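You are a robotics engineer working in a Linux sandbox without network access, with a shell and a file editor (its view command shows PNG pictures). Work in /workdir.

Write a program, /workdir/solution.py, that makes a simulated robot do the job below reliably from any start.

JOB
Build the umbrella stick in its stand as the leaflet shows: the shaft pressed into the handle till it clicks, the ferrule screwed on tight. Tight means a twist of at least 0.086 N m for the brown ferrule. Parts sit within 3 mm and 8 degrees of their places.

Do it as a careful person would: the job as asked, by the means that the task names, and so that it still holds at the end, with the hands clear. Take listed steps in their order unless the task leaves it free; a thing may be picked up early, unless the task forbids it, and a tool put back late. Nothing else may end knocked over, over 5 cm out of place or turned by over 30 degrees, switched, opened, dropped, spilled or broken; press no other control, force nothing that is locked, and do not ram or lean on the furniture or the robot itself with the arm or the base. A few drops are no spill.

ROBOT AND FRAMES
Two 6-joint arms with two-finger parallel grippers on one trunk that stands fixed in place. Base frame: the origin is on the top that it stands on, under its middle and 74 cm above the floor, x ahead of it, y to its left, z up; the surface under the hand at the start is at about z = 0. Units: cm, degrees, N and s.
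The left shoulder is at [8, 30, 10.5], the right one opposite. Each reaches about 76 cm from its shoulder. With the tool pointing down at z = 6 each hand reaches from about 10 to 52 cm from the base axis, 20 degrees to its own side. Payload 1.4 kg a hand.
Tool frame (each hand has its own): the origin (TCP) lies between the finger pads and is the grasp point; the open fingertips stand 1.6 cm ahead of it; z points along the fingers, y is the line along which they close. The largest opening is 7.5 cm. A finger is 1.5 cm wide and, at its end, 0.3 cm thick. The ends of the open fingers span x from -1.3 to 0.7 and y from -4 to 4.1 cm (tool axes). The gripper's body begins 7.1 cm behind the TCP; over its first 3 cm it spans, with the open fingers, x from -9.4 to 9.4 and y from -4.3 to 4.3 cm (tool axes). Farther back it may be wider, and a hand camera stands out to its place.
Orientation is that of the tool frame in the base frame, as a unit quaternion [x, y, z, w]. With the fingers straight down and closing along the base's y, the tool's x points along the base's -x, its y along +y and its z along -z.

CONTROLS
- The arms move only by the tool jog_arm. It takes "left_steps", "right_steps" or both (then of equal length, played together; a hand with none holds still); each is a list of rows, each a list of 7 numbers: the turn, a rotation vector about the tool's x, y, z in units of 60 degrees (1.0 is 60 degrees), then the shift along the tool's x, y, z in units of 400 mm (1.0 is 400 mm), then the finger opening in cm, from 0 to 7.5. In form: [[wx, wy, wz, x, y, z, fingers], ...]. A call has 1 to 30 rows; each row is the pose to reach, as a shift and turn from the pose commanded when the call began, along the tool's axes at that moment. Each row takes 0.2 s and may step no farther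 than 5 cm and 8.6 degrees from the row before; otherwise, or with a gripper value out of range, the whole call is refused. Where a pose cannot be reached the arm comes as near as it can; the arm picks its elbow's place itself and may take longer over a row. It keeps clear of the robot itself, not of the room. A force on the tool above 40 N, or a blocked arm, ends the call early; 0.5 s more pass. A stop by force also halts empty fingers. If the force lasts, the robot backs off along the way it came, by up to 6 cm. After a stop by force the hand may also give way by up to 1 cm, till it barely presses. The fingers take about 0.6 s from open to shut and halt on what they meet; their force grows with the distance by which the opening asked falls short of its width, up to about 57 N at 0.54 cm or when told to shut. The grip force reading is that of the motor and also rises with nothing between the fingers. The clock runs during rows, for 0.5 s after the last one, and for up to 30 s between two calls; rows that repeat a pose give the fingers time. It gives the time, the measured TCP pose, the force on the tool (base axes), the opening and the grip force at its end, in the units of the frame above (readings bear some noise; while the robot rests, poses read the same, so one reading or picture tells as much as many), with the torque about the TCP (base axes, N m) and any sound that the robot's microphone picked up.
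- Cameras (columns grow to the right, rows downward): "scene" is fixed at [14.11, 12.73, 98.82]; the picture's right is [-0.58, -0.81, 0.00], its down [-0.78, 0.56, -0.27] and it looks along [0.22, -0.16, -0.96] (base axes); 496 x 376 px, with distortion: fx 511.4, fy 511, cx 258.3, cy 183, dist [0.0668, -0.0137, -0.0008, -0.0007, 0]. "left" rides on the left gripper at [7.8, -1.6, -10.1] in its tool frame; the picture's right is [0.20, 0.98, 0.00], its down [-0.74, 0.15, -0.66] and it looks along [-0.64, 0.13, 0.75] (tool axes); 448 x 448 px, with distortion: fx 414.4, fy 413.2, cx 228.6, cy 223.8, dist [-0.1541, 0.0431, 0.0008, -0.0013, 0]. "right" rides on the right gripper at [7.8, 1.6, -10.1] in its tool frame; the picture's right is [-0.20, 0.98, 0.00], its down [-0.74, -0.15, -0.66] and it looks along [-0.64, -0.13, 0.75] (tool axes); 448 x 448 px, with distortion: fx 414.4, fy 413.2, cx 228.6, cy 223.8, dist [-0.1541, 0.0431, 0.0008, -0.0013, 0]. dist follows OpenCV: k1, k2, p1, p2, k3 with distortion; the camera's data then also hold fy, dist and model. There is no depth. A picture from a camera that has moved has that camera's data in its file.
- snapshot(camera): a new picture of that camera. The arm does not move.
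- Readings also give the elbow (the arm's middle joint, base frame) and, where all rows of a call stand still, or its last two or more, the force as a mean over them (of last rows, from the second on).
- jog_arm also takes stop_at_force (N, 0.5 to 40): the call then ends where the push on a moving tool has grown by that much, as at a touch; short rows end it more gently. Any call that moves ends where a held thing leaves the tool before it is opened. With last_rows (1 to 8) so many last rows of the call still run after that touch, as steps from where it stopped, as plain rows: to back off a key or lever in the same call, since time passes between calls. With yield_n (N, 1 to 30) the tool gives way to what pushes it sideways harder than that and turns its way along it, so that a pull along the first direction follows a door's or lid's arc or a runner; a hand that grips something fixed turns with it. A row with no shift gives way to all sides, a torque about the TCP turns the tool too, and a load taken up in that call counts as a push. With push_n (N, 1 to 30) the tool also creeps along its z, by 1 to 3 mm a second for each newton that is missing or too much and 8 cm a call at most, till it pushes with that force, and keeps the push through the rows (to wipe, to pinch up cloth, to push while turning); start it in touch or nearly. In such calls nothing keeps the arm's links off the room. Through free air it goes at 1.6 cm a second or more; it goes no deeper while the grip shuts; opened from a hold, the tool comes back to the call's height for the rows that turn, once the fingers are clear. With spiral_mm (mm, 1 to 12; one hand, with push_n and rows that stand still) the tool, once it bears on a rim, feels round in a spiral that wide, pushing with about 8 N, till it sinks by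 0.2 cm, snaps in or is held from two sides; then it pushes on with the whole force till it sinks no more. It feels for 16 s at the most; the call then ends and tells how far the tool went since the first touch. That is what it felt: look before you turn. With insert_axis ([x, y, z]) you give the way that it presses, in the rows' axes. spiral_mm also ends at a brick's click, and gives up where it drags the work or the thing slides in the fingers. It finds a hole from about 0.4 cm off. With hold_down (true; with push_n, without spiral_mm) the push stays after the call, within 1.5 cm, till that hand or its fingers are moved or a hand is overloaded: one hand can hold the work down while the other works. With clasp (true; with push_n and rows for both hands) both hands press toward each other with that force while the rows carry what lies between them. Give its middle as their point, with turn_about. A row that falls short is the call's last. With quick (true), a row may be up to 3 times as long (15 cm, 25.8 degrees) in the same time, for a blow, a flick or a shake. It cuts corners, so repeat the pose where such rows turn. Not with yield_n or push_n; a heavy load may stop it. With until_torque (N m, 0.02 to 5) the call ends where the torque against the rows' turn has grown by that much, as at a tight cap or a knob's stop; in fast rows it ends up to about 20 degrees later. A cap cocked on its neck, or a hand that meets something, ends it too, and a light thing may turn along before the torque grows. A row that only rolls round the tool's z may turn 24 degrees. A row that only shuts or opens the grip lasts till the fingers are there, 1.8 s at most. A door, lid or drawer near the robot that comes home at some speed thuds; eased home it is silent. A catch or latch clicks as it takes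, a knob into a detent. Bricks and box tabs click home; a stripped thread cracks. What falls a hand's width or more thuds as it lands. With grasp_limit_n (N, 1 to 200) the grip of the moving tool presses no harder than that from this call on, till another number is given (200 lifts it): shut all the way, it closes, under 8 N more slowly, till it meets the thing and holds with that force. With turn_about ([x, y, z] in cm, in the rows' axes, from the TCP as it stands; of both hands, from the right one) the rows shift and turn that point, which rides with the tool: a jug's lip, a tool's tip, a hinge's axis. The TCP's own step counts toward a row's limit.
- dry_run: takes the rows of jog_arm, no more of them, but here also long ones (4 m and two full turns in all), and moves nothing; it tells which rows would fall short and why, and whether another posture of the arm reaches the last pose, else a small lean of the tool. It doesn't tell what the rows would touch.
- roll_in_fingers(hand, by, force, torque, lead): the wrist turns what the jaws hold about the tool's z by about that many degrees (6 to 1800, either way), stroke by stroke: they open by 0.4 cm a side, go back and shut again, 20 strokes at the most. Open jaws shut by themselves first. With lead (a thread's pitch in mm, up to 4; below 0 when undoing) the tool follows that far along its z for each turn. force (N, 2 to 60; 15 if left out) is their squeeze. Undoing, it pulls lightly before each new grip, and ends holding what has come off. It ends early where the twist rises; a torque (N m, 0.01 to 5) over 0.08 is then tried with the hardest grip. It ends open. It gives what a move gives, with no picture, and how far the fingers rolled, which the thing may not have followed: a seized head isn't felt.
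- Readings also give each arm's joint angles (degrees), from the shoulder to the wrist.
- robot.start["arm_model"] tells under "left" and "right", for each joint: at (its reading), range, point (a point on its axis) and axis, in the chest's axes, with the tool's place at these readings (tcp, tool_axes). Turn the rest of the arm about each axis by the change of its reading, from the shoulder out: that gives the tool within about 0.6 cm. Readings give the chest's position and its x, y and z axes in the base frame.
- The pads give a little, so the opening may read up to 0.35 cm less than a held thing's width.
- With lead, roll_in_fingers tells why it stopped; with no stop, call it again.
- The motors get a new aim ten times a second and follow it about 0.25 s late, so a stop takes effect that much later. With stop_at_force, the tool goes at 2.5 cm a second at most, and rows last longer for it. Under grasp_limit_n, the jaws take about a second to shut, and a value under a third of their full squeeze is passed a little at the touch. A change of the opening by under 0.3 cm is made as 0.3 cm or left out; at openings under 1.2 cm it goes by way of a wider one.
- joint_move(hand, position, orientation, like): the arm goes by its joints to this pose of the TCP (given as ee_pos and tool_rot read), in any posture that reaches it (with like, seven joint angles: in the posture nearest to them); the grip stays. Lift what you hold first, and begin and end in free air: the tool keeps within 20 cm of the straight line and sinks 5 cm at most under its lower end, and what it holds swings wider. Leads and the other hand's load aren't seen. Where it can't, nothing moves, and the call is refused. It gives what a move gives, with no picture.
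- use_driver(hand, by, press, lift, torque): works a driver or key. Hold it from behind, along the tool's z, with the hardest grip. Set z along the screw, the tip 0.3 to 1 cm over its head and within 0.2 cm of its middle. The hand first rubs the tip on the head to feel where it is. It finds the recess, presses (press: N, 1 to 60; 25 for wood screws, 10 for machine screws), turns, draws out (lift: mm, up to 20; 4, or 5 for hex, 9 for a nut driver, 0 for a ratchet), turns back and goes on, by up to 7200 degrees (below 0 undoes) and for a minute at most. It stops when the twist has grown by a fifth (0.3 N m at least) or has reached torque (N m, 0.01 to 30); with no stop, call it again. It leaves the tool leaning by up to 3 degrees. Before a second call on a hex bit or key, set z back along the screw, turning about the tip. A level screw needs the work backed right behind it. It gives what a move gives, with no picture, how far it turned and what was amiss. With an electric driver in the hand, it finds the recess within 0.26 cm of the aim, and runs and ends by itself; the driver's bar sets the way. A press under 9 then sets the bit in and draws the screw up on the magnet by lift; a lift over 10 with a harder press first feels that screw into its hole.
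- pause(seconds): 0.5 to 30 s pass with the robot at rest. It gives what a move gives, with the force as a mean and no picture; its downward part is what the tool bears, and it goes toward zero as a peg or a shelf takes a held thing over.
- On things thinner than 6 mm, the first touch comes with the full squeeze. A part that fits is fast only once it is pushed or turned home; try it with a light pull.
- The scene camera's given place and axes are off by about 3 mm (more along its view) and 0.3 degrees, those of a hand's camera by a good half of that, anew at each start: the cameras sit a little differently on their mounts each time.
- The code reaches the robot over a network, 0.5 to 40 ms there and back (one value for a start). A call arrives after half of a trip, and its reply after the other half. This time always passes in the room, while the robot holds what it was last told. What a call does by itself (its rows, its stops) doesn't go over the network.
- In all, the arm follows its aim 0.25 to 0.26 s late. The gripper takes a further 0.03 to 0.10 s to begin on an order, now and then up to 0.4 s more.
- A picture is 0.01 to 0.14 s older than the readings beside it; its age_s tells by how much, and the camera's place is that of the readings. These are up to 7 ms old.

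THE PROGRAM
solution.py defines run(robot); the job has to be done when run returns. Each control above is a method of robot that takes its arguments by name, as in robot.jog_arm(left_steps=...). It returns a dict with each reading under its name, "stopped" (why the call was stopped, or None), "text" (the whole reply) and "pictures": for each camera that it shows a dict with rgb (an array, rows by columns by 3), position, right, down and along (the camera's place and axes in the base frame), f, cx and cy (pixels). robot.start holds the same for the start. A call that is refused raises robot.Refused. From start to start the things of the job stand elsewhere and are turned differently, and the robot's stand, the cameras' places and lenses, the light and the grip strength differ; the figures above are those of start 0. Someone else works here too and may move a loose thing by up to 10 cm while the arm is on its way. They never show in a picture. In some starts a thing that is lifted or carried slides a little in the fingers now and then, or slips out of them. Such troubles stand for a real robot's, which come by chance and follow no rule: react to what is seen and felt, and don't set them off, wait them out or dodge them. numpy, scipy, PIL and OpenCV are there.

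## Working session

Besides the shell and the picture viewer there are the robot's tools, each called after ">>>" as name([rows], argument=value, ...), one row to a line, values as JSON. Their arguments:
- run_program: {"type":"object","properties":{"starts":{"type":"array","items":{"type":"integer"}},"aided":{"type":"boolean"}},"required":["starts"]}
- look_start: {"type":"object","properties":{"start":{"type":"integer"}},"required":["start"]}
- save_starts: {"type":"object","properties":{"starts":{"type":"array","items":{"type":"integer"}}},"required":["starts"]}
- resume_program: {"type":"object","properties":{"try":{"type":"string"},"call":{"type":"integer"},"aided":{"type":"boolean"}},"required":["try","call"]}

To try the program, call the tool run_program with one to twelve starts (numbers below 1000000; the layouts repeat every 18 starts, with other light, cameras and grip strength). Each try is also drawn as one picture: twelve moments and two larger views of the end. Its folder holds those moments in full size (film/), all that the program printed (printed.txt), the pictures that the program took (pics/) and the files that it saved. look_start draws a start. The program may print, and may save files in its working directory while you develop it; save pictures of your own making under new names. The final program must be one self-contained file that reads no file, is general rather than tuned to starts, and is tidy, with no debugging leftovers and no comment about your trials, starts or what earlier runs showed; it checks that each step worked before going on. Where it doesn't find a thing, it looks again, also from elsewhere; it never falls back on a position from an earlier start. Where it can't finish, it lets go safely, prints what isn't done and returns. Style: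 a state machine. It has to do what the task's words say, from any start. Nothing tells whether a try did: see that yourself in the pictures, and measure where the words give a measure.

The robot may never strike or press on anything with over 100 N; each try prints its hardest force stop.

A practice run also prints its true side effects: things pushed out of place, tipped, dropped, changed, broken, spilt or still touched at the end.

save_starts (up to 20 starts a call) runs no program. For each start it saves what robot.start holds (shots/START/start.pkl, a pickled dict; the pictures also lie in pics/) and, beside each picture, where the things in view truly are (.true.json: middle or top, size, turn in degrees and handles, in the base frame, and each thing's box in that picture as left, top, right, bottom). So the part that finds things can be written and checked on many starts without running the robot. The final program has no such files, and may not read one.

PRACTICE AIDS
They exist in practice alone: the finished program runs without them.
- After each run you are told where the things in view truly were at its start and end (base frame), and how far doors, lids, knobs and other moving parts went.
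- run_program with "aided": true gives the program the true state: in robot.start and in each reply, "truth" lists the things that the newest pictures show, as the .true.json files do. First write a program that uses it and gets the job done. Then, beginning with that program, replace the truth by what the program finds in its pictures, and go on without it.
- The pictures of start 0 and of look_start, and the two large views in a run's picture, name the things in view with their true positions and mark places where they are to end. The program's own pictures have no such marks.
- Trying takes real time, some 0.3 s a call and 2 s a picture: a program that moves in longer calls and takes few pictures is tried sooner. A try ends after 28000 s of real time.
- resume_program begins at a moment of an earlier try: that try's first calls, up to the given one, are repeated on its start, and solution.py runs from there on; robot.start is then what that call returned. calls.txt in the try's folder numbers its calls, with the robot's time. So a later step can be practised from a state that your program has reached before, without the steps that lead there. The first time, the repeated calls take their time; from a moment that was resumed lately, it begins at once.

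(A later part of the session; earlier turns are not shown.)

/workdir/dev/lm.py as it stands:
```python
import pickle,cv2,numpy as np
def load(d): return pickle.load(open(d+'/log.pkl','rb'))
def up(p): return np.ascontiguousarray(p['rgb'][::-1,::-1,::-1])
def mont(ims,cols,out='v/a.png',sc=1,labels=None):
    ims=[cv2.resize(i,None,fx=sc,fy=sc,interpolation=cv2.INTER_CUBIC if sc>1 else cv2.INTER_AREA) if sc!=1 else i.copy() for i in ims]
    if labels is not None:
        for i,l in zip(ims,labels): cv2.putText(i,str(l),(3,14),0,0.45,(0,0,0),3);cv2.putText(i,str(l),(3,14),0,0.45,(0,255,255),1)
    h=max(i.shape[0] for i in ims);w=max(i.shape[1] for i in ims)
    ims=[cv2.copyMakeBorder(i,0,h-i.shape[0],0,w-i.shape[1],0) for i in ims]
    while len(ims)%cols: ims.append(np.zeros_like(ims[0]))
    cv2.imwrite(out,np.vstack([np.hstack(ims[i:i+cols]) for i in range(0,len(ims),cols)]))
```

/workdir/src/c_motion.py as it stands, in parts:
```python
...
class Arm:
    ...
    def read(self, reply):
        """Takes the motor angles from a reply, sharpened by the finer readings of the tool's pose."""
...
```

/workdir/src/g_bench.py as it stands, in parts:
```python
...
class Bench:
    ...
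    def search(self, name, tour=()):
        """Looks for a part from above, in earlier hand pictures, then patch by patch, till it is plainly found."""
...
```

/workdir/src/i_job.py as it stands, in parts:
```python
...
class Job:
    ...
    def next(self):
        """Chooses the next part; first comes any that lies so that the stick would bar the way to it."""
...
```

View /workdir/v/a.png

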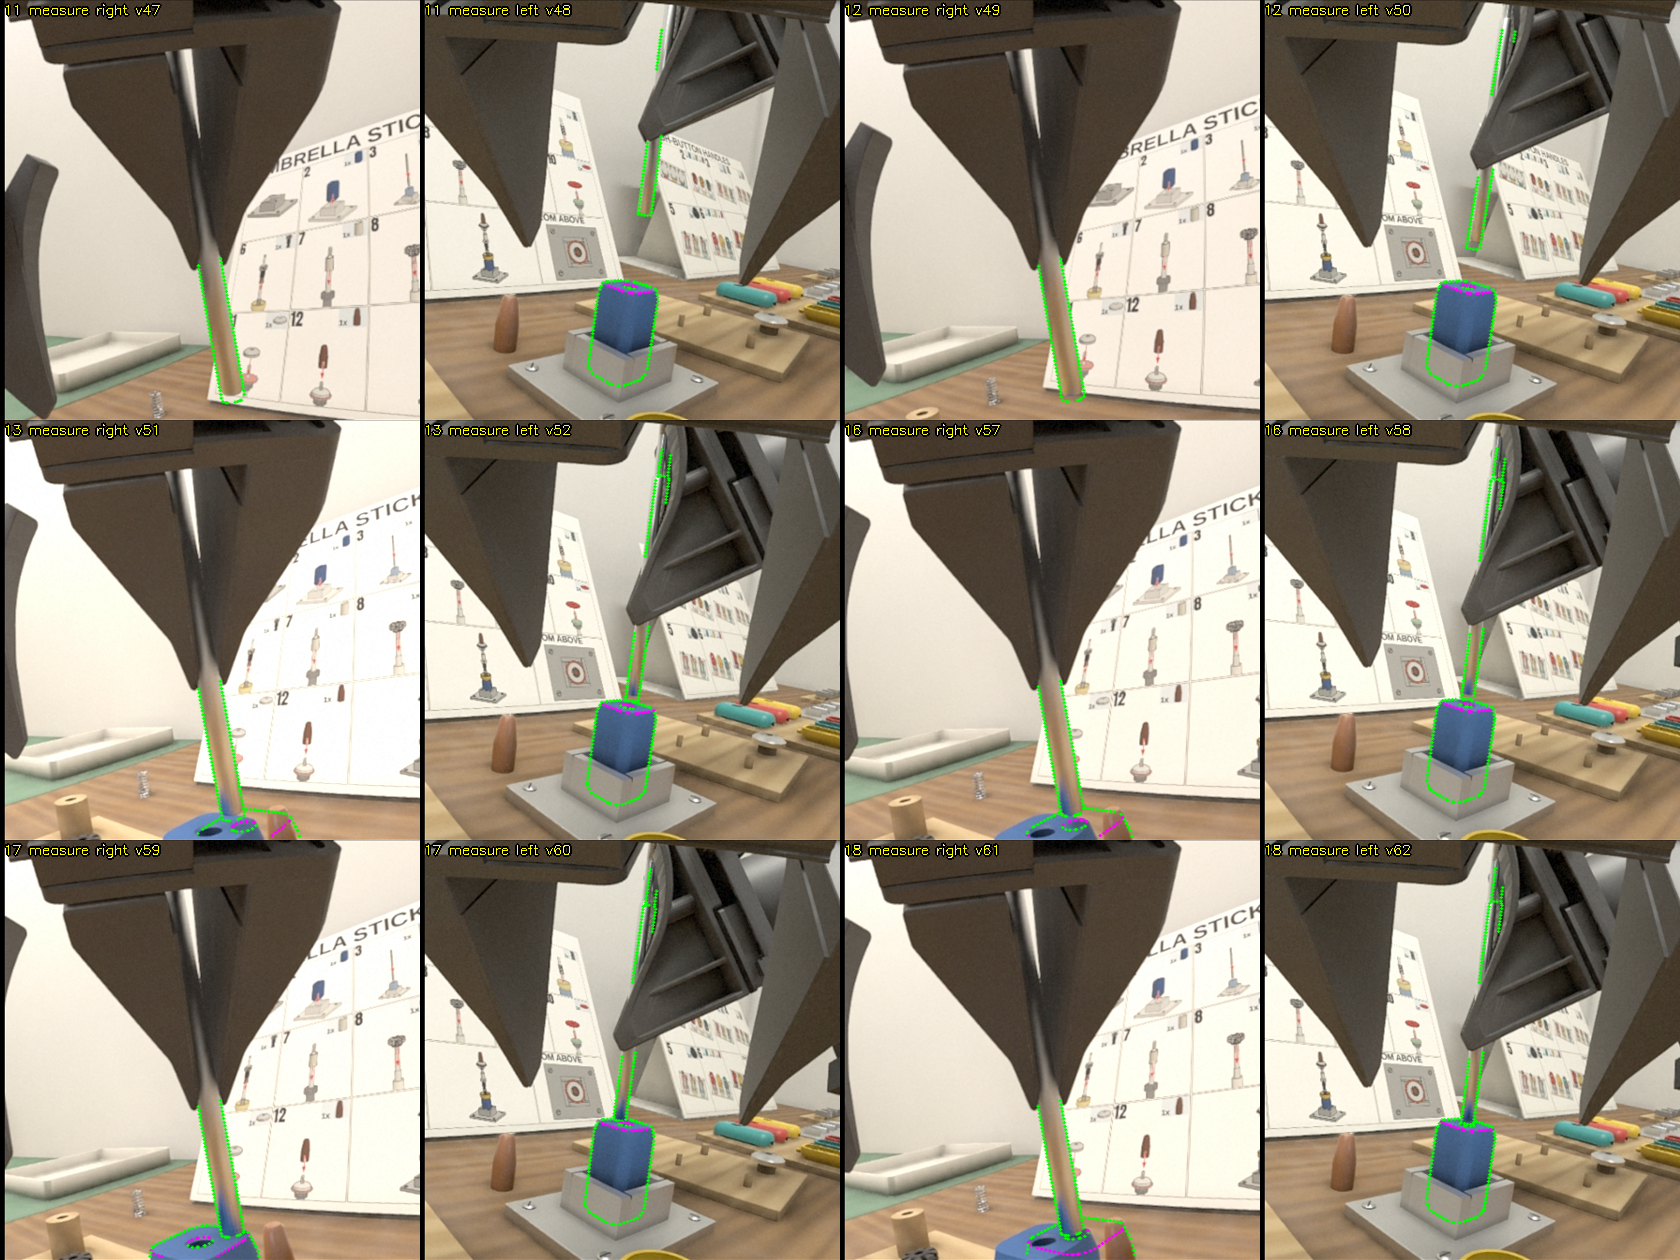

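```bash
cd /workdir && cat > /tmp/bes.py <<'E'
import glob,re
for f in sorted(glob.glob('runs/0[34]*/log.txt')):
    L=open(f).read().split('\n');st='';ent=[]
    for i,l in enumerate(L):
        if ' == ' in l: st=l.split('== ')[1]
        m=re.search(r'enter (\d) depth (\S+) beside (\S+)',l)
        if m: ent.append((i,st,int(m[1]),float(m[2]),float(m[3])))
    for k,(i,st,a,d,b) in enumerate(ent):
        if b>0.5:
            t=re.search(r'target (\[.*?\])',L[i-1]); n=next((x for x in L[i+1:i+4] if 'measure' in x),''); t2=re.search(r'target (\[.*?\])',n)
            print(f[5:18],st,a,d,b,t and t[1],'then',t2 and t2[1],'next',ent[k+1][2:] if k+1<len(ent) else '')
E
python /tmp/bes.py | cut -c1-170 | tail -50; cat runs/0[34]*/log.txt | grep -c "enter 0"
```

```text
030_start349/ THREAD runner 0 0.86 0.77 [-0.44 -0.44 -0.05] then None next (0, 1.25, 0.15)
031_start354/ THREAD spring 0 0.71 0.63 [ 0.41  0.4  -0.18] then [ 0.1   0.2  -0.02] next (0, 0.9, 0.14)
031_start362/ THREAD runner 0 -0.97 0.79 [ 0.39 -0.52 -0.51] then [ 0.59 -0.38 -0.5 ] next (1, 0.94, 0.45)
033_start367/ THREAD notch 3 0.67 1.42 [-0.02  0.22 -0.09] then [ 0.06  0.56 -0.13] next (0, -0.5, 0.11)
033_start369/ THREAD notch 0 -0.22 0.79 [-0.25  0.04 -0.11] then [-0.62 -0.33 -0.05] next (1, -0.43, 0.8)
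033_start369/ THREAD notch 1 -0.43 0.8 [0.62 0.44 0.15] then [-0.15 -0.28 -0.11] next (2, -0.27, 0.63)
033_start369/ THREAD notch 2 -0.27 0.63 [-0.26 -0.17 -0.  ] then [-0.31 -0.44  0.28] next (3, -0.44, 0.21)
039_start444/ THREAD rosette 0 0.18 1.25 [0.57 0.54 0.12] then [ 0.14 -0.07 -0.01] next (1, 1.11, 0.07)
039_start457/ THREAD rosette 1 0.06 0.57 [ 0.35  0.36 -0.06] then [0.06 0.02 0.02] next (2, 1.13, 0.11)
040_start450/ INSERT shaft 0 -0.01 1.16 [-0.73  0.85 -0.14] then [-0.03 -0.06 -0.03] next (1, -0.06, 0.2)
1455
```

```bash
cd /workdir && python dev/build.py final && grep -n -i -E "DBG|truth|_record|\.log\(|open\(|pickle|STOP_AFTER|RESUME" solution.py | head; md5sum solution.py; cp solution.py dev/final_041.py
```

```text
900:    grey = np.log(cv2.GaussianBlur(view.rgb.astype(np.float32).mean(2), (0, 0), 0.7) + 30)
1030:    logs = np.log(cv2.GaussianBlur(view.rgb.astype(np.float32), (0, 0), 1.0 if view.arm else 0.4) + 8)
1061:    return np.sqrt(edges.mean(-1) * np.exp(np.log((edges @ sides + 0.4) / (sides.sum(0) + 1)).mean(-1)))
5bfab2612a00bfa2eb6f0217f7f98f0c  solution.py
```

>>> run_program(starts=[476,477,478,479,480,481,482,483,484,485,486,487])

```text
start 476: the program ran to its end; ended at 1257 s after 758 calls; force stops 0; side effects: none; picture: runs/041_start476/film.png
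truly, at the start (base frame, cm): square blue handle middle [39.0, 30.1, 2.8], turned -107.0 degrees; yellow tip cup middle [19.1, -3.0, 0.9], turned -143.0 degrees; buffer spring middle [12.6, 14.6, 1.3], turned -178.0 degrees; slim runner middle [47.5, 19.8, 2.2], turned -7.0 degrees; white stop sleeve middle [19.5, 12.8, 1.1], turned -67.0 degrees; top notch middle [46.7, 6.6, 0.7], turned -157.0 degrees; green felt washer middle [44.8, -9.1, 2.1], turned -90.0 degrees; red rosette middle [27.2, 22.0, 2.1], turned -92.0 degrees; silver top cap middle [31.8, -15.0, 2.3], turned -90.0 degrees; short shaft middle [40.2, 21.5, 9.7], turned -92.0 degrees; brown ferrule middle [37.6, -0.2, 2.7], turned -45.0 degrees; red upper shell middle [40.8, -31.0, 1.8], turned -90.0 degrees; teal upper shell middle [40.8, -25.5, 1.8], turned -90.0 degrees; yellow upper shell middle [40.8, -36.5, 1.8], turned -90.0 degrees; shell board middle [35.0, -31.0, 0.5], turned -90.0 degrees; teal lower shell middle [29.6, -31.0, 1.7], turned -90.0 degrees
truly, at the end (base frame, cm): square blue handle middle [35.0, 4.5, 3.6], turned -90.0 degrees; yellow tip cup middle [35.0, 4.4, 7.3], turned -112.0 degrees; buffer spring middle [35.0, 4.5, 8.0], turned 151.0 degrees; slim runner middle [35.0, 4.4, 11.5], turned -29.0 degrees; white stop sleeve middle [35.0, 4.4, 14.8], turned -87.0 degrees; red rosette middle [35.0, 4.5, 19.0], turned -117.0 degrees; silver top cap middle [35.0, 4.4, 19.6], turned -79.0 degrees; brown ferrule middle [35.0, 4.5, 21.9], turned -124.0 degrees; red lower shell middle [29.6, -36.5, 1.7], turned -90.0 degrees; teal lower shell middle [29.6, -31.0, 1.7], turned -90.0 degrees; yellow upper shell middle [40.8, -36.5, 1.8], turned -90.0 degrees; shell board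 middle [35.0, -31.0, 0.5], turned -90.0 degrees; yellow lower shell middle [29.6, -25.5, 1.7], turned -90.0 degrees; red upper shell middle [40.8, -31.0, 1.8], turned -90.0 degrees; teal upper shell middle [40.8, -25.5, 1.8], turned -90.0 degrees; peg board middle [33.4, 18.7, 2.0], turned -92.0 degrees
Ferrule: twist 0.13 N m.
The umbrella stick is built.

start 477: the program ran to its end; ended at 1255 s after 794 calls; force stops 0; side effects: none; picture: runs/041_start477/film.png
truly, at the start (base frame, cm): square blue handle middle [17.4, 22.0, 2.8], turned -167.0 degrees; yellow tip cup middle [47.6, 1.8, 0.9], turned -166.0 degrees; buffer spring middle [32.0, 28.1, 1.3], turned 66.0 degrees; slim runner middle [49.4, 16.3, 2.2], turned 121.0 degrees; top notch middle [20.8, 5.9, 0.7], turned 78.0 degrees; green felt washer middle [38.8, -11.3, 2.1], turned -80.0 degrees; red rosette middle [29.2, 20.3, 2.1], turned -92.0 degrees; silver top cap middle [27.1, -19.6, 2.3], turned -80.0 degrees; short shaft middle [42.2, 19.7, 9.7], turned -92.0 degrees; brown ferrule middle [27.3, -0.9, 1.9], turned 160.0 degrees; teal upper shell middle [40.8, -30.5, 1.8], turned -90.0 degrees; red upper shell middle [40.8, -36.0, 1.8], turned -90.0 degrees; shell board middle [35.0, -36.0, 0.5], turned -90.0 degrees; yellow lower shell middle [29.6, -30.5, 1.7], turned -90.0 degrees; yellow upper shell middle [40.8, -41.5, 1.8], turned -90.0 degrees; peg board middle [35.6, 17.0, 2.0], turned -92.0 degrees
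truly, at the end (base frame, cm): square blue handle middle [35.0, -0.5, 3.6], turned 179.0 degrees; yellow tip cup middle [35.0, -0.5, 7.3], turned -179.0 degrees; slim runner middle [35.0, -0.5, 11.5], turned 97.0 degrees; white stop sleeve middle [35.0, -0.5, 14.8], turned 174.0 degrees; top notch middle [35.0, -0.5, 18.0], turned 43.0 degrees; green felt washer middle [35.0, -0.6, 18.8], turned -93.0 degrees; red rosette middle [35.0, -0.6, 19.0], turned -120.0 degrees; silver top cap middle [35.0, -0.6, 19.6], turned -70.0 degrees; short shaft middle [35.0, -0.5, 12.6], turned -103.0 degrees; brown ferrule middle [35.0, -0.5, 21.9], turned 156.0 degrees; red lower shell middle [29.6, -41.5, 1.7], turned -90.0 degrees; teal lower shell middle [29.6, -36.0, 1.7], turned -90.0 degrees; yellow lower shell middle [29.6, -30.5, 1.7], turned -90.0 degrees; shell board middle [35.0, -36.0, 0.5], turned -90.0 degrees; yellow upper shell middle [40.8, -41.5, 1.8], turned -90.0 degrees; red upper shell middle [40.8, -36.0, 1.8], turned -90.0 degrees
Ferrule: twist 0.14 N m.
The umbrella stick is built.

start 478: the program ran to its end; ended at 1241 s after 767 calls; force stops 0; side effects: none; picture: runs/041_start478/film.png
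truly, at the start (base frame, cm): square blue handle middle [44.1, -0.1, 2.8], turned -101.0 degrees; yellow tip cup middle [28.5, 9.0, 0.9], turned -2.0 degrees; buffer spring middle [23.1, 6.1, 1.3], turned -90.0 degrees; slim runner middle [49.8, -3.5, 2.2], turned 135.0 degrees; white stop sleeve middle [30.1, -4.2, 1.1], turned 124.0 degrees; top notch middle [10.2, 13.4, 0.7], turned 154.0 degrees; green felt washer middle [36.1, -8.0, 2.1], turned -89.0 degrees; red rosette middle [29.8, 22.9, 2.1], turned -80.0 degrees; silver top cap middle [23.2, -14.3, 2.3], turned -89.0 degrees; short shaft middle [42.6, 25.1, 9.7], turned -80.0 degrees; brown ferrule middle [42.9, 4.6, 1.9], turned 40.0 degrees; red upper shell middle [40.8, -31.0, 1.8], turned -90.0 degrees; teal upper shell middle [40.8, -25.5, 1.8], turned -90.0 degrees; yellow upper shell middle [40.8, -36.5, 1.8], turned -90.0 degrees; shell board middle [35.0, -31.0, 0.5], turned -90.0 degrees; teal lower shell middle [29.6, -31.0, 1.7], turned -90.0 degrees
truly, at the end (base frame, cm): square blue handle middle [35.0, 4.5, 3.6], turned -91.0 degrees; yellow tip cup middle [34.9, 4.5, 7.3], turned 14.0 degrees; buffer spring middle [35.0, 4.5, 8.0], turned -104.0 degrees; slim runner middle [35.0, 4.5, 11.5], turned 145.0 degrees; white stop sleeve middle [35.0, 4.5, 14.8], turned 143.0 degrees; top notch middle [35.0, 4.4, 18.0], turned 94.0 degrees; green felt washer middle [34.9, 4.5, 18.8], turned -95.0 degrees; red rosette middle [35.0, 4.4, 19.0], turned -113.0 degrees; silver top cap middle [35.0, 4.4, 19.6], turned -74.0 degrees; short shaft middle [35.0, 4.5, 12.6], turned -88.0 degrees; brown ferrule middle [35.0, 4.5, 21.9], turned 36.0 degrees; red lower shell middle [29.6, -36.5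, 1.7], turned -90.0 degrees; teal lower shell middle [29.6, -31.0, 1.7], turned -90.0 degrees; yellow upper shell middle [40.8, -36.5, 1.8], turned -90.0 degrees; shell board middle [35.0, -31.0, 0.5], turned -90.0 degrees; yellow lower shell middle [29.6, -25.5, 1.7], turned -90.0 degrees
Ferrule: twist 0.14 N m.
The umbrella stick is built.

start 479: the program ran to its end; ended at 1199 s after 701 calls; force stops 0; side effects: none; picture: runs/041_start479/film.png
truly, at the start (base frame, cm): square blue handle middle [15.2, 24.4, 2.8], turned 146.0 degrees; yellow tip cup middle [17.9, 6.7, 0.9], turned 61.0 degrees; buffer spring middle [27.9, 14.7, 2.2], turned 17.0 degrees; slim runner middle [29.6, -3.7, 3.0], turned 5.0 degrees; white stop sleeve middle [43.3, -9.5, 1.1], turned -71.0 degrees; top notch middle [32.2, 7.2, 0.7], turned -130.0 degrees; green felt washer middle [34.5, -15.9, 2.1], turned -100.0 degrees; red rosette middle [23.7, 20.5, 2.1], turned -87.0 degrees; silver top cap middle [20.6, -19.7, 2.3], turned -100.0 degrees; short shaft middle [36.7, 21.1, 9.7], turned -87.0 degrees; brown ferrule middle [40.4, -4.5, 1.9], turned 33.0 degrees; teal upper shell middle [35.8, -30.5, 1.8], turned -90.0 degrees; red upper shell middle [35.8, -36.0, 1.8], turned -90.0 degrees; yellow upper shell middle [35.8, -41.5, 1.8], turned -90.0 degrees; shell board middle [30.0, -36.0, 0.5], turned -90.0 degrees; peg board middle [30.3, 17.8, 2.0], turned -87.0 degrees
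truly, at the end (base frame, cm): square blue handle middle [30.0, -0.5, 3.6], turned -179.0 degrees; yellow tip cup middle [30.1, -0.5, 7.3], turned 37.0 degrees; slim runner middle [30.0, -0.5, 11.5], turned -15.0 degrees; red rosette middle [30.0, -0.4, 19.0], turned -117.0 degrees; silver top cap middle [30.0, -0.4, 19.6], turned -96.0 degrees; brown ferrule middle [30.0, -0.5, 21.9], turned 12.0 degrees; red lower shell middle [24.6, -41.5, 1.7], turned -90.0 degrees; teal lower shell middle [24.6, -36.0, 1.7], turned -90.0 degrees; yellow upper shell middle [35.8, -41.5, 1.8], turned -90.0 degrees; shell board middle [30.0, -36.0, 0.5], turned -90.0 degrees; yellow lower shell middle [24.6, -30.5, 1.7], turned -90.0 degrees; red upper shell middle [35.8, -36.0, 1.8], turned -90.0 degrees; teal upper shell middle [35.8, -30.5, 1.8], turned -90.0 degrees; peg board middle [27.6, -17.8, 1.1], turned -100.0 degrees; peg board middle [30.3, 17.8, 2.0], turned -87.0 degrees; handle leaflet middle [58.4, -57.5, 13.3], turned -90.0 degrees
Ferrule: twist 0.11 N m.
The umbrella stick is built.

start 480: the program ran to its end; ended at 1275 s after 716 calls; force stops 0; side effects: none; picture: runs/041_start480/film.png
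truly, at the start (base frame, cm): square blue handle middle [42.0, 9.2, 2.8], turned -2.0 degrees; yellow tip cup middle [44.1, 3.2, 0.9], turned -12.0 degrees; buffer spring middle [19.2, 17.6, 1.3], turned 178.0 degrees; slim runner middle [24.9, -4.2, 2.2], turned 119.0 degrees; white stop sleeve middle [50.2, -10.0, 1.1], turned 152.0 degrees; top notch middle [25.4, 18.6, 0.7], turned 66.0 degrees; green felt washer middle [45.9, -9.1, 2.1], turned -91.0 degrees; red rosette middle [33.4, 22.6, 2.1], turned -85.0 degrees; silver top cap middle [32.9, -15.0, 2.3], turned -91.0 degrees; short shaft middle [46.4, 23.8, 9.7], turned -85.0 degrees; brown ferrule middle [50.0, -0.9, 1.9], turned -106.0 degrees; red upper shell middle [40.8, -31.0, 1.8], turned -90.0 degrees; teal upper shell middle [40.8, -25.5, 1.8], turned -90.0 degrees; yellow upper shell middle [40.8, -36.5, 1.8], turned -90.0 degrees; peg board middle [40.2, 20.3, 2.0], turned -85.0 degrees; shell board middle [35.0, -31.0, 0.5], turned -90.0 degrees
truly, at the end (base frame, cm): square blue handle middle [35.0, 4.5, 3.6], turned -1.0 degrees; yellow tip cup middle [35.1, 4.5, 7.3], turned 6.0 degrees; buffer spring middle [35.1, 4.5, 8.0], turned 154.0 degrees; slim runner middle [35.1, 4.5, 11.5], turned 147.0 degrees; white stop sleeve middle [35.1, 4.5, 14.8], turned -176.0 degrees; red rosette middle [35.0, 4.5, 19.0], turned -108.0 degrees; silver top cap middle [35.0, 4.5, 19.6], turned -92.0 degrees; short shaft middle [35.0, 4.5, 12.6], turned -116.0 degrees; brown ferrule middle [35.0, 4.5, 21.9], turned -118.0 degrees; red lower shell middle [29.6, -36.5, 1.7], turned -90.0 degrees; teal lower shell middle [29.6, -31.0, 1.7], turned -90.0 degrees; yellow upper shell middle [40.8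, -36.5, 1.8], turned -90.0 degrees; shell board middle [35.0, -31.0, 0.5], turned -90.0 degrees; yellow lower shell middle [29.6, -25.5, 1.7], turned -90.0 degrees; red upper shell middle [40.8, -31.0, 1.8], turned -90.0 degrees; teal upper shell middle [40.8, -25.5, 1.8], turned -90.0 degrees
Ferrule: twist 0.16 N m.
The umbrella stick is built.

start 481: the program ran to its end; ended at 1309 s after 773 calls; force stops 0; side effects: none; picture: runs/041_start481/film.png
truly, at the start (base frame, cm): square blue handle middle [29.4, 27.5, 2.8], turned 146.0 degrees; yellow tip cup middle [32.2, 4.1, 1.7], turned -14.0 degrees; buffer spring middle [39.8, -0.5, 1.3], turned 72.0 degrees; slim runner middle [23.6, -5.7, 1.0], turned 107.0 degrees; white stop sleeve middle [43.1, -25.0, 1.1], turned -176.0 degrees; top notch middle [38.1, 24.1, 0.7], turned -65.0 degrees; green felt washer middle [38.3, -12.6, 2.1], turned -87.0 degrees; red rosette middle [23.5, 17.5, 2.1], turned -90.0 degrees; silver top cap middle [25.6, -19.2, 2.3], turned -87.0 degrees; short shaft middle [36.5, 17.5, 9.7], turned -90.0 degrees; brown ferrule middle [36.8, -4.4, 1.9], turned -179.0 degrees; teal upper shell middle [35.8, -30.5, 1.8], turned -90.0 degrees; red upper shell middle [35.8, -36.0, 1.8], turned -90.0 degrees; yellow upper shell middle [35.8, -41.5, 1.8], turned -90.0 degrees; shell board middle [30.0, -36.0, 0.5], turned -90.0 degrees; yellow lower shell middle [24.6, -30.5, 1.7], turned -90.0 degrees
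truly, at the end (base frame, cm): square blue handle middle [30.0, -0.5, 3.6], turned 90.0 degrees; yellow tip cup middle [30.0, -0.6, 7.3], turned 28.0 degrees; slim runner middle [30.0, -0.6, 11.5], turned -151.0 degrees; red rosette middle [30.0, -0.6, 19.0], turned -117.0 degrees; silver top cap middle [30.0, -0.6, 19.6], turned -84.0 degrees; brown ferrule middle [30.0, -0.5, 21.9], turned 160.0 degrees; red lower shell middle [24.6, -41.5, 1.7], turned -90.0 degrees; teal lower shell middle [24.6, -36.0, 1.7], turned -90.0 degrees; yellow upper shell middle [35.8, -41.5, 1.8], turned -90.0 degrees; shell board middle [30.0, -36.0, 0.5], turned -90.0 degrees; yellow lower shell middle [24.6, -30.5, 1.7], turned -90.0 degrees; red upper shell middle [35.8, -36.0, 1.8], turned -90.0 degrees; teal upper shell middle [35.8, -30.5, 1.8], turned -90.0 degrees; peg board middle [32.0, -15.9, 1.1], turned -87.0 degrees; peg board middle [30.0, 14.4, 2.0], turned -90.0 degrees; handle leaflet middle [58.4, -57.5, 13.3], turned -90.0 degrees
Ferrule: twist 0.15 N m.
The umbrella stick is built.

start 482: the program ran to its end; ended at 1215 s after 736 calls; force stops 0; side effects: none; picture: runs/041_start482/film.png
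truly, at the start (base frame, cm): square blue handle middle [43.9, 2.5, 2.8], turned -35.0 degrees; yellow tip cup middle [13.8, -15.1, 0.9], turned -89.0 degrees; buffer spring middle [46.0, 8.6, 1.3], turned -69.0 degrees; slim runner middle [18.1, 2.6, 2.2], turned -33.0 degrees; white stop sleeve middle [41.8, -3.0, 1.1], turned 133.0 degrees; top notch middle [30.3, 9.7, 1.0], turned -3.0 degrees; green felt washer middle [43.4, -10.9, 2.1], turned -95.0 degrees; red rosette middle [26.1, 25.5, 2.1], turned -74.0 degrees; silver top cap middle [29.9, -15.8, 2.3], turned -95.0 degrees; short shaft middle [38.6, 29.0, 9.7], turned -74.0 degrees; brown ferrule middle [15.0, -7.4, 1.9], turned -61.0 degrees; red upper shell middle [40.8, -31.0, 1.8], turned -90.0 degrees; teal upper shell middle [40.8, -25.5, 1.8], turned -90.0 degrees; yellow upper shell middle [40.8, -36.5, 1.8], turned -90.0 degrees; shell board middle [35.0, -31.0, 0.5], turned -90.0 degrees; peg board middle [33.1, 24.4, 2.0], turned -74.0 degrees
truly, at the end (base frame, cm): square blue handle middle [35.0, 4.5, 3.6], turned 2.0 degrees; yellow tip cup middle [35.0, 4.5, 7.3], turned -45.0 degrees; buffer spring middle [35.0, 4.5, 8.0], turned -80.0 degrees; slim runner middle [35.1, 4.4, 11.5], turned -56.0 degrees; white stop sleeve middle [35.0, 4.5, 14.8], turned 137.0 degrees; top notch middle [35.0, 4.5, 18.0], turned -95.0 degrees; green felt washer middle [35.0, 4.5, 18.8], turned -79.0 degrees; red rosette middle [35.0, 4.5, 19.0], turned -108.0 degrees; silver top cap middle [35.0, 4.5, 19.6], turned -88.0 degrees; short shaft middle [35.0, 4.5, 12.6], turned -115.0 degrees; brown ferrule middle [35.0, 4.5, 21.9], turned -60.0 degrees; red lower shell middle [29.6, -36.5, 1.7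], turned -90.0 degrees; teal lower shell middle [29.6, -31.0, 1.7], turned -90.0 degrees; yellow upper shell middle [40.8, -36.5, 1.8], turned -90.0 degrees; shell board middle [35.0, -31.0, 0.5], turned -90.0 degrees; yellow lower shell middle [29.6, -25.5, 1.7], turned -90.0 degrees
Ferrule: twist 0.13 N m.
The umbrella stick is built.

start 483: the program ran to its end; ended at 1245 s after 734 calls; force stops 0; side effects: none; picture: runs/041_start483/film.png
truly, at the start (base frame, cm): square blue handle middle [32.3, 29.9, 2.8], turned 37.0 degrees; yellow tip cup middle [43.0, -10.0, 0.9], turned 54.0 degrees; buffer spring middle [20.1, 4.0, 1.3], turned -50.0 degrees; slim runner middle [36.4, 3.9, 2.2], turned 152.0 degrees; white stop sleeve middle [44.2, -1.4, 1.1], turned 20.0 degrees; top notch middle [38.7, -1.7, 0.7], turned -159.0 degrees; green felt washer middle [33.0, -12.4, 2.1], turned -94.0 degrees; red rosette middle [24.1, 18.6, 2.1], turned -92.0 degrees; silver top cap middle [19.7, -17.5, 2.3], turned -94.0 degrees; short shaft middle [37.0, 18.0, 9.7], turned -92.0 degrees; brown ferrule middle [43.2, -15.6, 1.9], turned 76.0 degrees; teal upper shell middle [35.8, -30.5, 1.8], turned -90.0 degrees; red upper shell middle [35.8, -36.0, 1.8], turned -90.0 degrees; yellow upper shell middle [35.8, -41.5, 1.8], turned -90.0 degrees; shell board middle [30.0, -36.0, 0.5], turned -90.0 degrees; yellow lower shell middle [24.6, -30.5, 1.7], turned -90.0 degrees
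truly, at the end (base frame, cm): square blue handle middle [30.0, -0.5, 3.6], turned 1.0 degrees; yellow tip cup middle [30.0, -0.6, 7.3], turned 99.0 degrees; slim runner middle [30.0, -0.6, 11.5], turned 140.0 degrees; white stop sleeve middle [30.0, -0.5, 14.8], turned 32.0 degrees; red rosette middle [30.1, -0.5, 19.0], turned -116.0 degrees; silver top cap middle [30.1, -0.5, 19.6], turned -90.0 degrees; brown ferrule middle [30.0, -0.5, 21.9], turned 77.0 degrees; red lower shell middle [24.6, -41.5, 1.7], turned -90.0 degrees; teal lower shell middle [24.6, -36.0, 1.7], turned -90.0 degrees; yellow upper shell middle [35.8, -41.5, 1.8], turned -90.0 degrees; shell board middle [30.0, -36.0, 0.5], turned -90.0 degrees; yellow lower shell middle [24.6, -30.5, 1.7], turned -90.0 degrees; red upper shell middle [35.8, -36.0, 1.8], turned -90.0 degrees; teal upper shell middle [35.8, -30.5, 1.8], turned -90.0 degrees; peg board middle [29.8, 15.6, 2.0], turned -91.0 degrees; peg board middle [26.3, -15.0, 1.1], turned -94.0 degrees
Ferrule: twist 0.14 N m.
The umbrella stick is built.

start 484: the program ran to its end; ended at 1371 s after 898 calls; force stops 0; side effects: none; picture: runs/041_start484/film.png
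truly, at the start (base frame, cm): square blue handle middle [29.4, 29.9, 2.8], turned 49.0 degrees; yellow tip cup middle [11.0, -13.9, 0.9], turned -68.0 degrees; buffer spring middle [41.7, -3.7, 1.3], turned 90.0 degrees; slim runner middle [28.7, -3.8, 3.0], turned 31.0 degrees; white stop sleeve middle [16.6, -22.3, 1.1], turned 37.0 degrees; top notch middle [20.6, 25.6, 0.7], turned 163.0 degrees; green felt washer middle [35.9, -10.9, 2.1], turned -88.0 degrees; red rosette middle [17.5, 13.9, 2.1], turned -81.0 degrees; silver top cap middle [23.1, -17.3, 2.3], turned -88.0 degrees; short shaft middle [30.3, 15.9, 9.7], turned -81.0 degrees; brown ferrule middle [32.7, -24.0, 1.9], turned 178.0 degrees; teal upper shell middle [35.8, -30.5, 1.8], turned -90.0 degrees; red upper shell middle [35.8, -36.0, 1.8], turned -90.0 degrees; yellow upper shell middle [35.8, -41.5, 1.8], turned -90.0 degrees; shell board middle [30.0, -36.0, 0.5], turned -90.0 degrees; yellow lower shell middle [24.6, -30.5, 1.7], turned -90.0 degrees
truly, at the end (base frame, cm): square blue handle middle [30.0, -0.5, 3.6], turned 1.0 degrees; yellow tip cup middle [30.0, -0.5, 7.3], turned -35.0 degrees; slim runner middle [30.0, -0.6, 11.5], turned 10.0 degrees; white stop sleeve middle [30.0, -0.6, 14.8], turned 72.0 degrees; top notch middle [30.0, -0.6, 18.0], turned 135.0 degrees; green felt washer middle [30.0, -0.5, 18.8], turned -112.0 degrees; red rosette middle [30.0, -0.6, 19.0], turned -120.0 degrees; silver top cap middle [30.0, -0.6, 19.6], turned -76.0 degrees; short shaft middle [30.0, -0.5, 12.6], turned -85.0 degrees; brown ferrule middle [30.0, -0.5, 21.9], turned 164.0 degrees; red lower shell middle [24.6, -41.5, 1.7], turned -90.0 degrees; teal lower shell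 middle [24.6, -36.0, 1.7], turned -90.0 degrees; yellow upper shell middle [35.8, -41.5, 1.8], turned -90.0 degrees; shell board middle [30.0, -36.0, 0.5], turned -90.0 degrees; yellow lower shell middle [24.6, -30.5, 1.7], turned -90.0 degrees; red upper shell middle [35.8, -36.0, 1.8], turned -90.0 degrees
Ferrule: twist 0.16 N m.
The umbrella stick is built.

start 485: the program ran to its end; ended at 1272 s after 777 calls; force stops 0; side effects: none; picture: runs/041_start485/film.png
truly, at the start (base frame, cm): square blue handle middle [36.2, 19.3, 3.7], turned 145.0 degrees; yellow tip cup middle [13.7, 2.8, 0.9], turned 21.0 degrees; buffer spring middle [40.0, 3.5, 1.3], turned 92.0 degrees; slim runner middle [16.4, -15.2, 2.2], turned 137.0 degrees; white stop sleeve middle [15.3, -5.1, 1.1], turned -13.0 degrees; top notch middle [26.0, 8.2, 1.5], turned -129.0 degrees; green felt washer middle [37.0, -5.0, 2.1], turned -81.0 degrees; red rosette middle [28.2, 27.2, 2.1], turned -105.0 degrees; silver top cap middle [25.0, -12.9, 2.3], turned -81.0 degrees; short shaft middle [40.8, 23.9, 9.7], turned -105.0 degrees; brown ferrule middle [40.9, 11.3, 1.9], turned 162.0 degrees; red upper shell middle [35.8, -31.0, 1.8], turned -90.0 degrees; teal upper shell middle [35.8, -25.5, 1.8], turned -90.0 degrees; yellow upper shell middle [35.8, -36.5, 1.8], turned -90.0 degrees; peg board middle [33.7, 22.6, 2.0], turned -105.0 degrees; shell board middle [30.0, -31.0, 0.5], turned -90.0 degrees
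truly, at the end (base frame, cm): square blue handle middle [30.0, 4.5, 3.6], turned -179.0 degrees; yellow tip cup middle [30.0, 4.6, 7.3], turned -2.0 degrees; slim runner middle [30.0, 4.5, 11.5], turned 171.0 degrees; red rosette middle [30.0, 4.5, 19.0], turned -135.0 degrees; silver top cap middle [30.0, 4.6, 19.6], turned -69.0 degrees; brown ferrule middle [30.0, 4.5, 21.9], turned 127.0 degrees; red lower shell middle [24.6, -36.5, 1.7], turned -90.0 degrees; teal lower shell middle [24.6, -31.0, 1.7], turned -90.0 degrees; yellow upper shell middle [35.8, -36.5, 1.8], turned -90.0 degrees; shell board middle [30.0, -31.0, 0.5], turned -90.0 degrees; red upper shell middle [35.8, -31.0, 1.8], turned -90.0 degrees; yellow lower shell middle [24.6, -25.5, 1.7], turned -90.0 degrees; teal upper shell middle [35.8, -25.5, 1.8], turned -90.0 degrees; peg board middle [33.7, 22.5, 2.0], turned -105.0 degrees; button board middle [30.0, -74.0, 1.0], turned -90.0 degrees; handle leaflet middle [58.4, -52.5, 13.3], turned -90.0 degrees
Ferrule: twist 0.13 N m.
The umbrella stick is built.

start 486: the program ran to its end; ended at 1192 s after 717 calls; force stops 0; side effects: none; picture: runs/041_start486/film.png
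truly, at the start (base frame, cm): square blue handle middle [47.9, 10.1, 2.8], turned -24.0 degrees; yellow tip cup middle [28.5, 8.6, 0.9], turned -40.0 degrees; buffer spring middle [49.4, 28.4, 1.3], turned -7.0 degrees; slim runner middle [18.6, 1.3, 2.2], turned -62.0 degrees; white stop sleeve middle [11.2, -12.3, 1.1], turned -56.0 degrees; top notch middle [37.5, 19.2, 1.6], turned 34.0 degrees; green felt washer middle [45.3, -7.0, 2.1], turned -83.0 degrees; red rosette middle [26.0, 23.5, 2.1], turned -92.0 degrees; silver top cap middle [33.2, -14.6, 2.3], turned -83.0 degrees; short shaft middle [39.0, 23.0, 9.7], turned -92.0 degrees; brown ferrule middle [42.9, 7.5, 1.9], turned 154.0 degrees; red upper shell middle [40.8, -31.0, 1.8], turned -90.0 degrees; teal upper shell middle [40.8, -25.5, 1.8], turned -90.0 degrees; yellow upper shell middle [40.8, -36.5, 1.8], turned -90.0 degrees; shell board middle [35.0, -31.0, 0.5], turned -90.0 degrees; teal lower shell middle [29.6, -31.0, 1.7], turned -90.0 degrees
truly, at the end (base frame, cm): square blue handle middle [35.0, 4.5, 3.6], turned 1.0 degrees; yellow tip cup middle [35.1, 4.4, 7.3], turned -37.0 degrees; slim runner middle [35.0, 4.4, 11.5], turned -79.0 degrees; white stop sleeve middle [35.0, 4.4, 14.8], turned -12.0 degrees; top notch middle [35.0, 4.5, 18.0], turned 80.0 degrees; green felt washer middle [35.0, 4.5, 18.8], turned -78.0 degrees; red rosette middle [35.0, 4.5, 19.0], turned -126.0 degrees; silver top cap middle [35.0, 4.5, 19.6], turned -76.0 degrees; short shaft middle [35.0, 4.5, 12.6], turned -94.0 degrees; brown ferrule middle [35.0, 4.5, 21.9], turned 118.0 degrees; red lower shell middle [29.6, -36.5, 1.7], turned -90.0 degrees; teal lower shell middle [29.6, -31.0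, 1.7], turned -90.0 degrees; yellow upper shell middle [40.8, -36.5, 1.8], turned -90.0 degrees; shell board middle [35.0, -31.0, 0.5], turned -90.0 degrees; yellow lower shell middle [29.6, -25.5, 1.7], turned -90.0 degrees; red upper shell middle [40.8, -31.0, 1.8], turned -90.0 degrees
Ferrule: twist 0.14 N m.
The umbrella stick is built.

start 487: the program ran to its end; ended at 1182 s after 708 calls; force stops 0; side effects: none; picture: runs/041_start487/film.png
truly, at the start (base frame, cm): square blue handle middle [46.9, -0.4, 2.8], turned 97.0 degrees; yellow tip cup middle [49.1, 9.6, 0.9], turned -48.0 degrees; buffer spring middle [43.8, 7.6, 1.3], turned 91.0 degrees; slim runner middle [47.4, -8.3, 2.2], turned 112.0 degrees; white stop sleeve middle [25.6, -3.3, 1.1], turned 94.0 degrees; top notch middle [25.1, 1.6, 0.7], turned 119.0 degrees; green felt washer middle [37.4, -11.1, 2.1], turned -96.0 degrees; red rosette middle [22.2, 23.8, 2.1], turned -84.0 degrees; silver top cap middle [23.9, -15.7, 2.3], turned -96.0 degrees; short shaft middle [35.1, 25.2, 9.7], turned -84.0 degrees; brown ferrule middle [46.1, -14.0, 1.9], turned -28.0 degrees; red upper shell middle [40.8, -31.0, 1.8], turned -90.0 degrees; teal upper shell middle [40.8, -25.5, 1.8], turned -90.0 degrees; yellow upper shell middle [40.8, -36.5, 1.8], turned -90.0 degrees; shell board middle [35.0, -31.0, 0.5], turned -90.0 degrees; yellow lower shell middle [29.6, -25.5, 1.7], turned -90.0 degrees
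truly, at the end (base frame, cm): square blue handle middle [35.0, 4.5, 3.6], turned -179.0 degrees; yellow tip cup middle [35.0, 4.5, 7.3], turned -64.0 degrees; slim runner middle [35.0, 4.5, 11.5], turned 131.0 degrees; red rosette middle [35.0, 4.5, 19.0], turned -107.0 degrees; silver top cap middle [35.0, 4.5, 19.6], turned -86.0 degrees; brown ferrule middle [35.0, 4.5, 21.9], turned -30.0 degrees; red lower shell middle [29.6, -36.5, 1.7], turned -90.0 degrees; teal lower shell middle [29.6, -31.0, 1.7], turned -90.0 degrees; yellow upper shell middle [40.8, -36.5, 1.8], turned -90.0 degrees; shell board middle [35.0, -31.0, 0.5], turned -90.0 degrees; yellow lower shell middle [29.6, -25.5, 1.7], turned -90.0 degrees; red upper shell middle [40.8, -31.0, 1.8], turned -90.0 degrees; peg board middle [28.9, 21.5, 2.0], turned -84.0 degrees; teal upper shell middle [40.8, -25.5, 1.8], turned -90.0 degrees; peg board middle [30.7, -13.3, 1.1], turned -96.0 degrees; button board middle [35.0, -74.0, 1.0], turned -90.0 degrees
Ferrule: twist 0.18 N m.
The umbrella stick is built.
```

```bash
cd /workdir && ls runs/041_start479/film | head -20 && cat dev/lastpics.py && OMP_NUM_THREADS=1 python dev/lastpics.py 041
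```

```text
00_0s.png
01_25s.png
02_68s.png
03_96s.png
04_195s.png
05_280s.png
06_395s.png
07_546s.png
08_749s.png
09_875s.png
10_1031s.png
11_1199s.png
"""lastpics.py RUNPREFIX : for each try, the hand picture that shows the stick best near the end"""
import sys,glob,cv2,json,numpy as np
sys.path.insert(0,'/workdir/dev')
from lm import mont
ims=[];L=[]
for d in sorted(glob.glob(f'/workdir/runs/{sys.argv[1]}*')):
    fs=sorted(glob.glob(d+'/pics/*.png'),key=lambda f:int(f.split('/')[-1].split('_')[0]))[-8:]
    def score(f):
        h=cv2.cvtColor(cv2.imread(f),cv2.COLOR_BGR2HSV);m=(h[...,0]>100)&(h[...,0]<125)&(h[...,1]>130)&(h[...,2]>50)
        return cv2.erode(m.astype(np.uint8),np.ones((5,5))).sum()
    f=max(fs,key=score);ims.append(cv2.resize(cv2.imread(f)[::-1,::-1],(420,420)));L.append(d.split('start')[-1]+' '+f.split('/')[-1])
mont(ims,4,labels=L)
```

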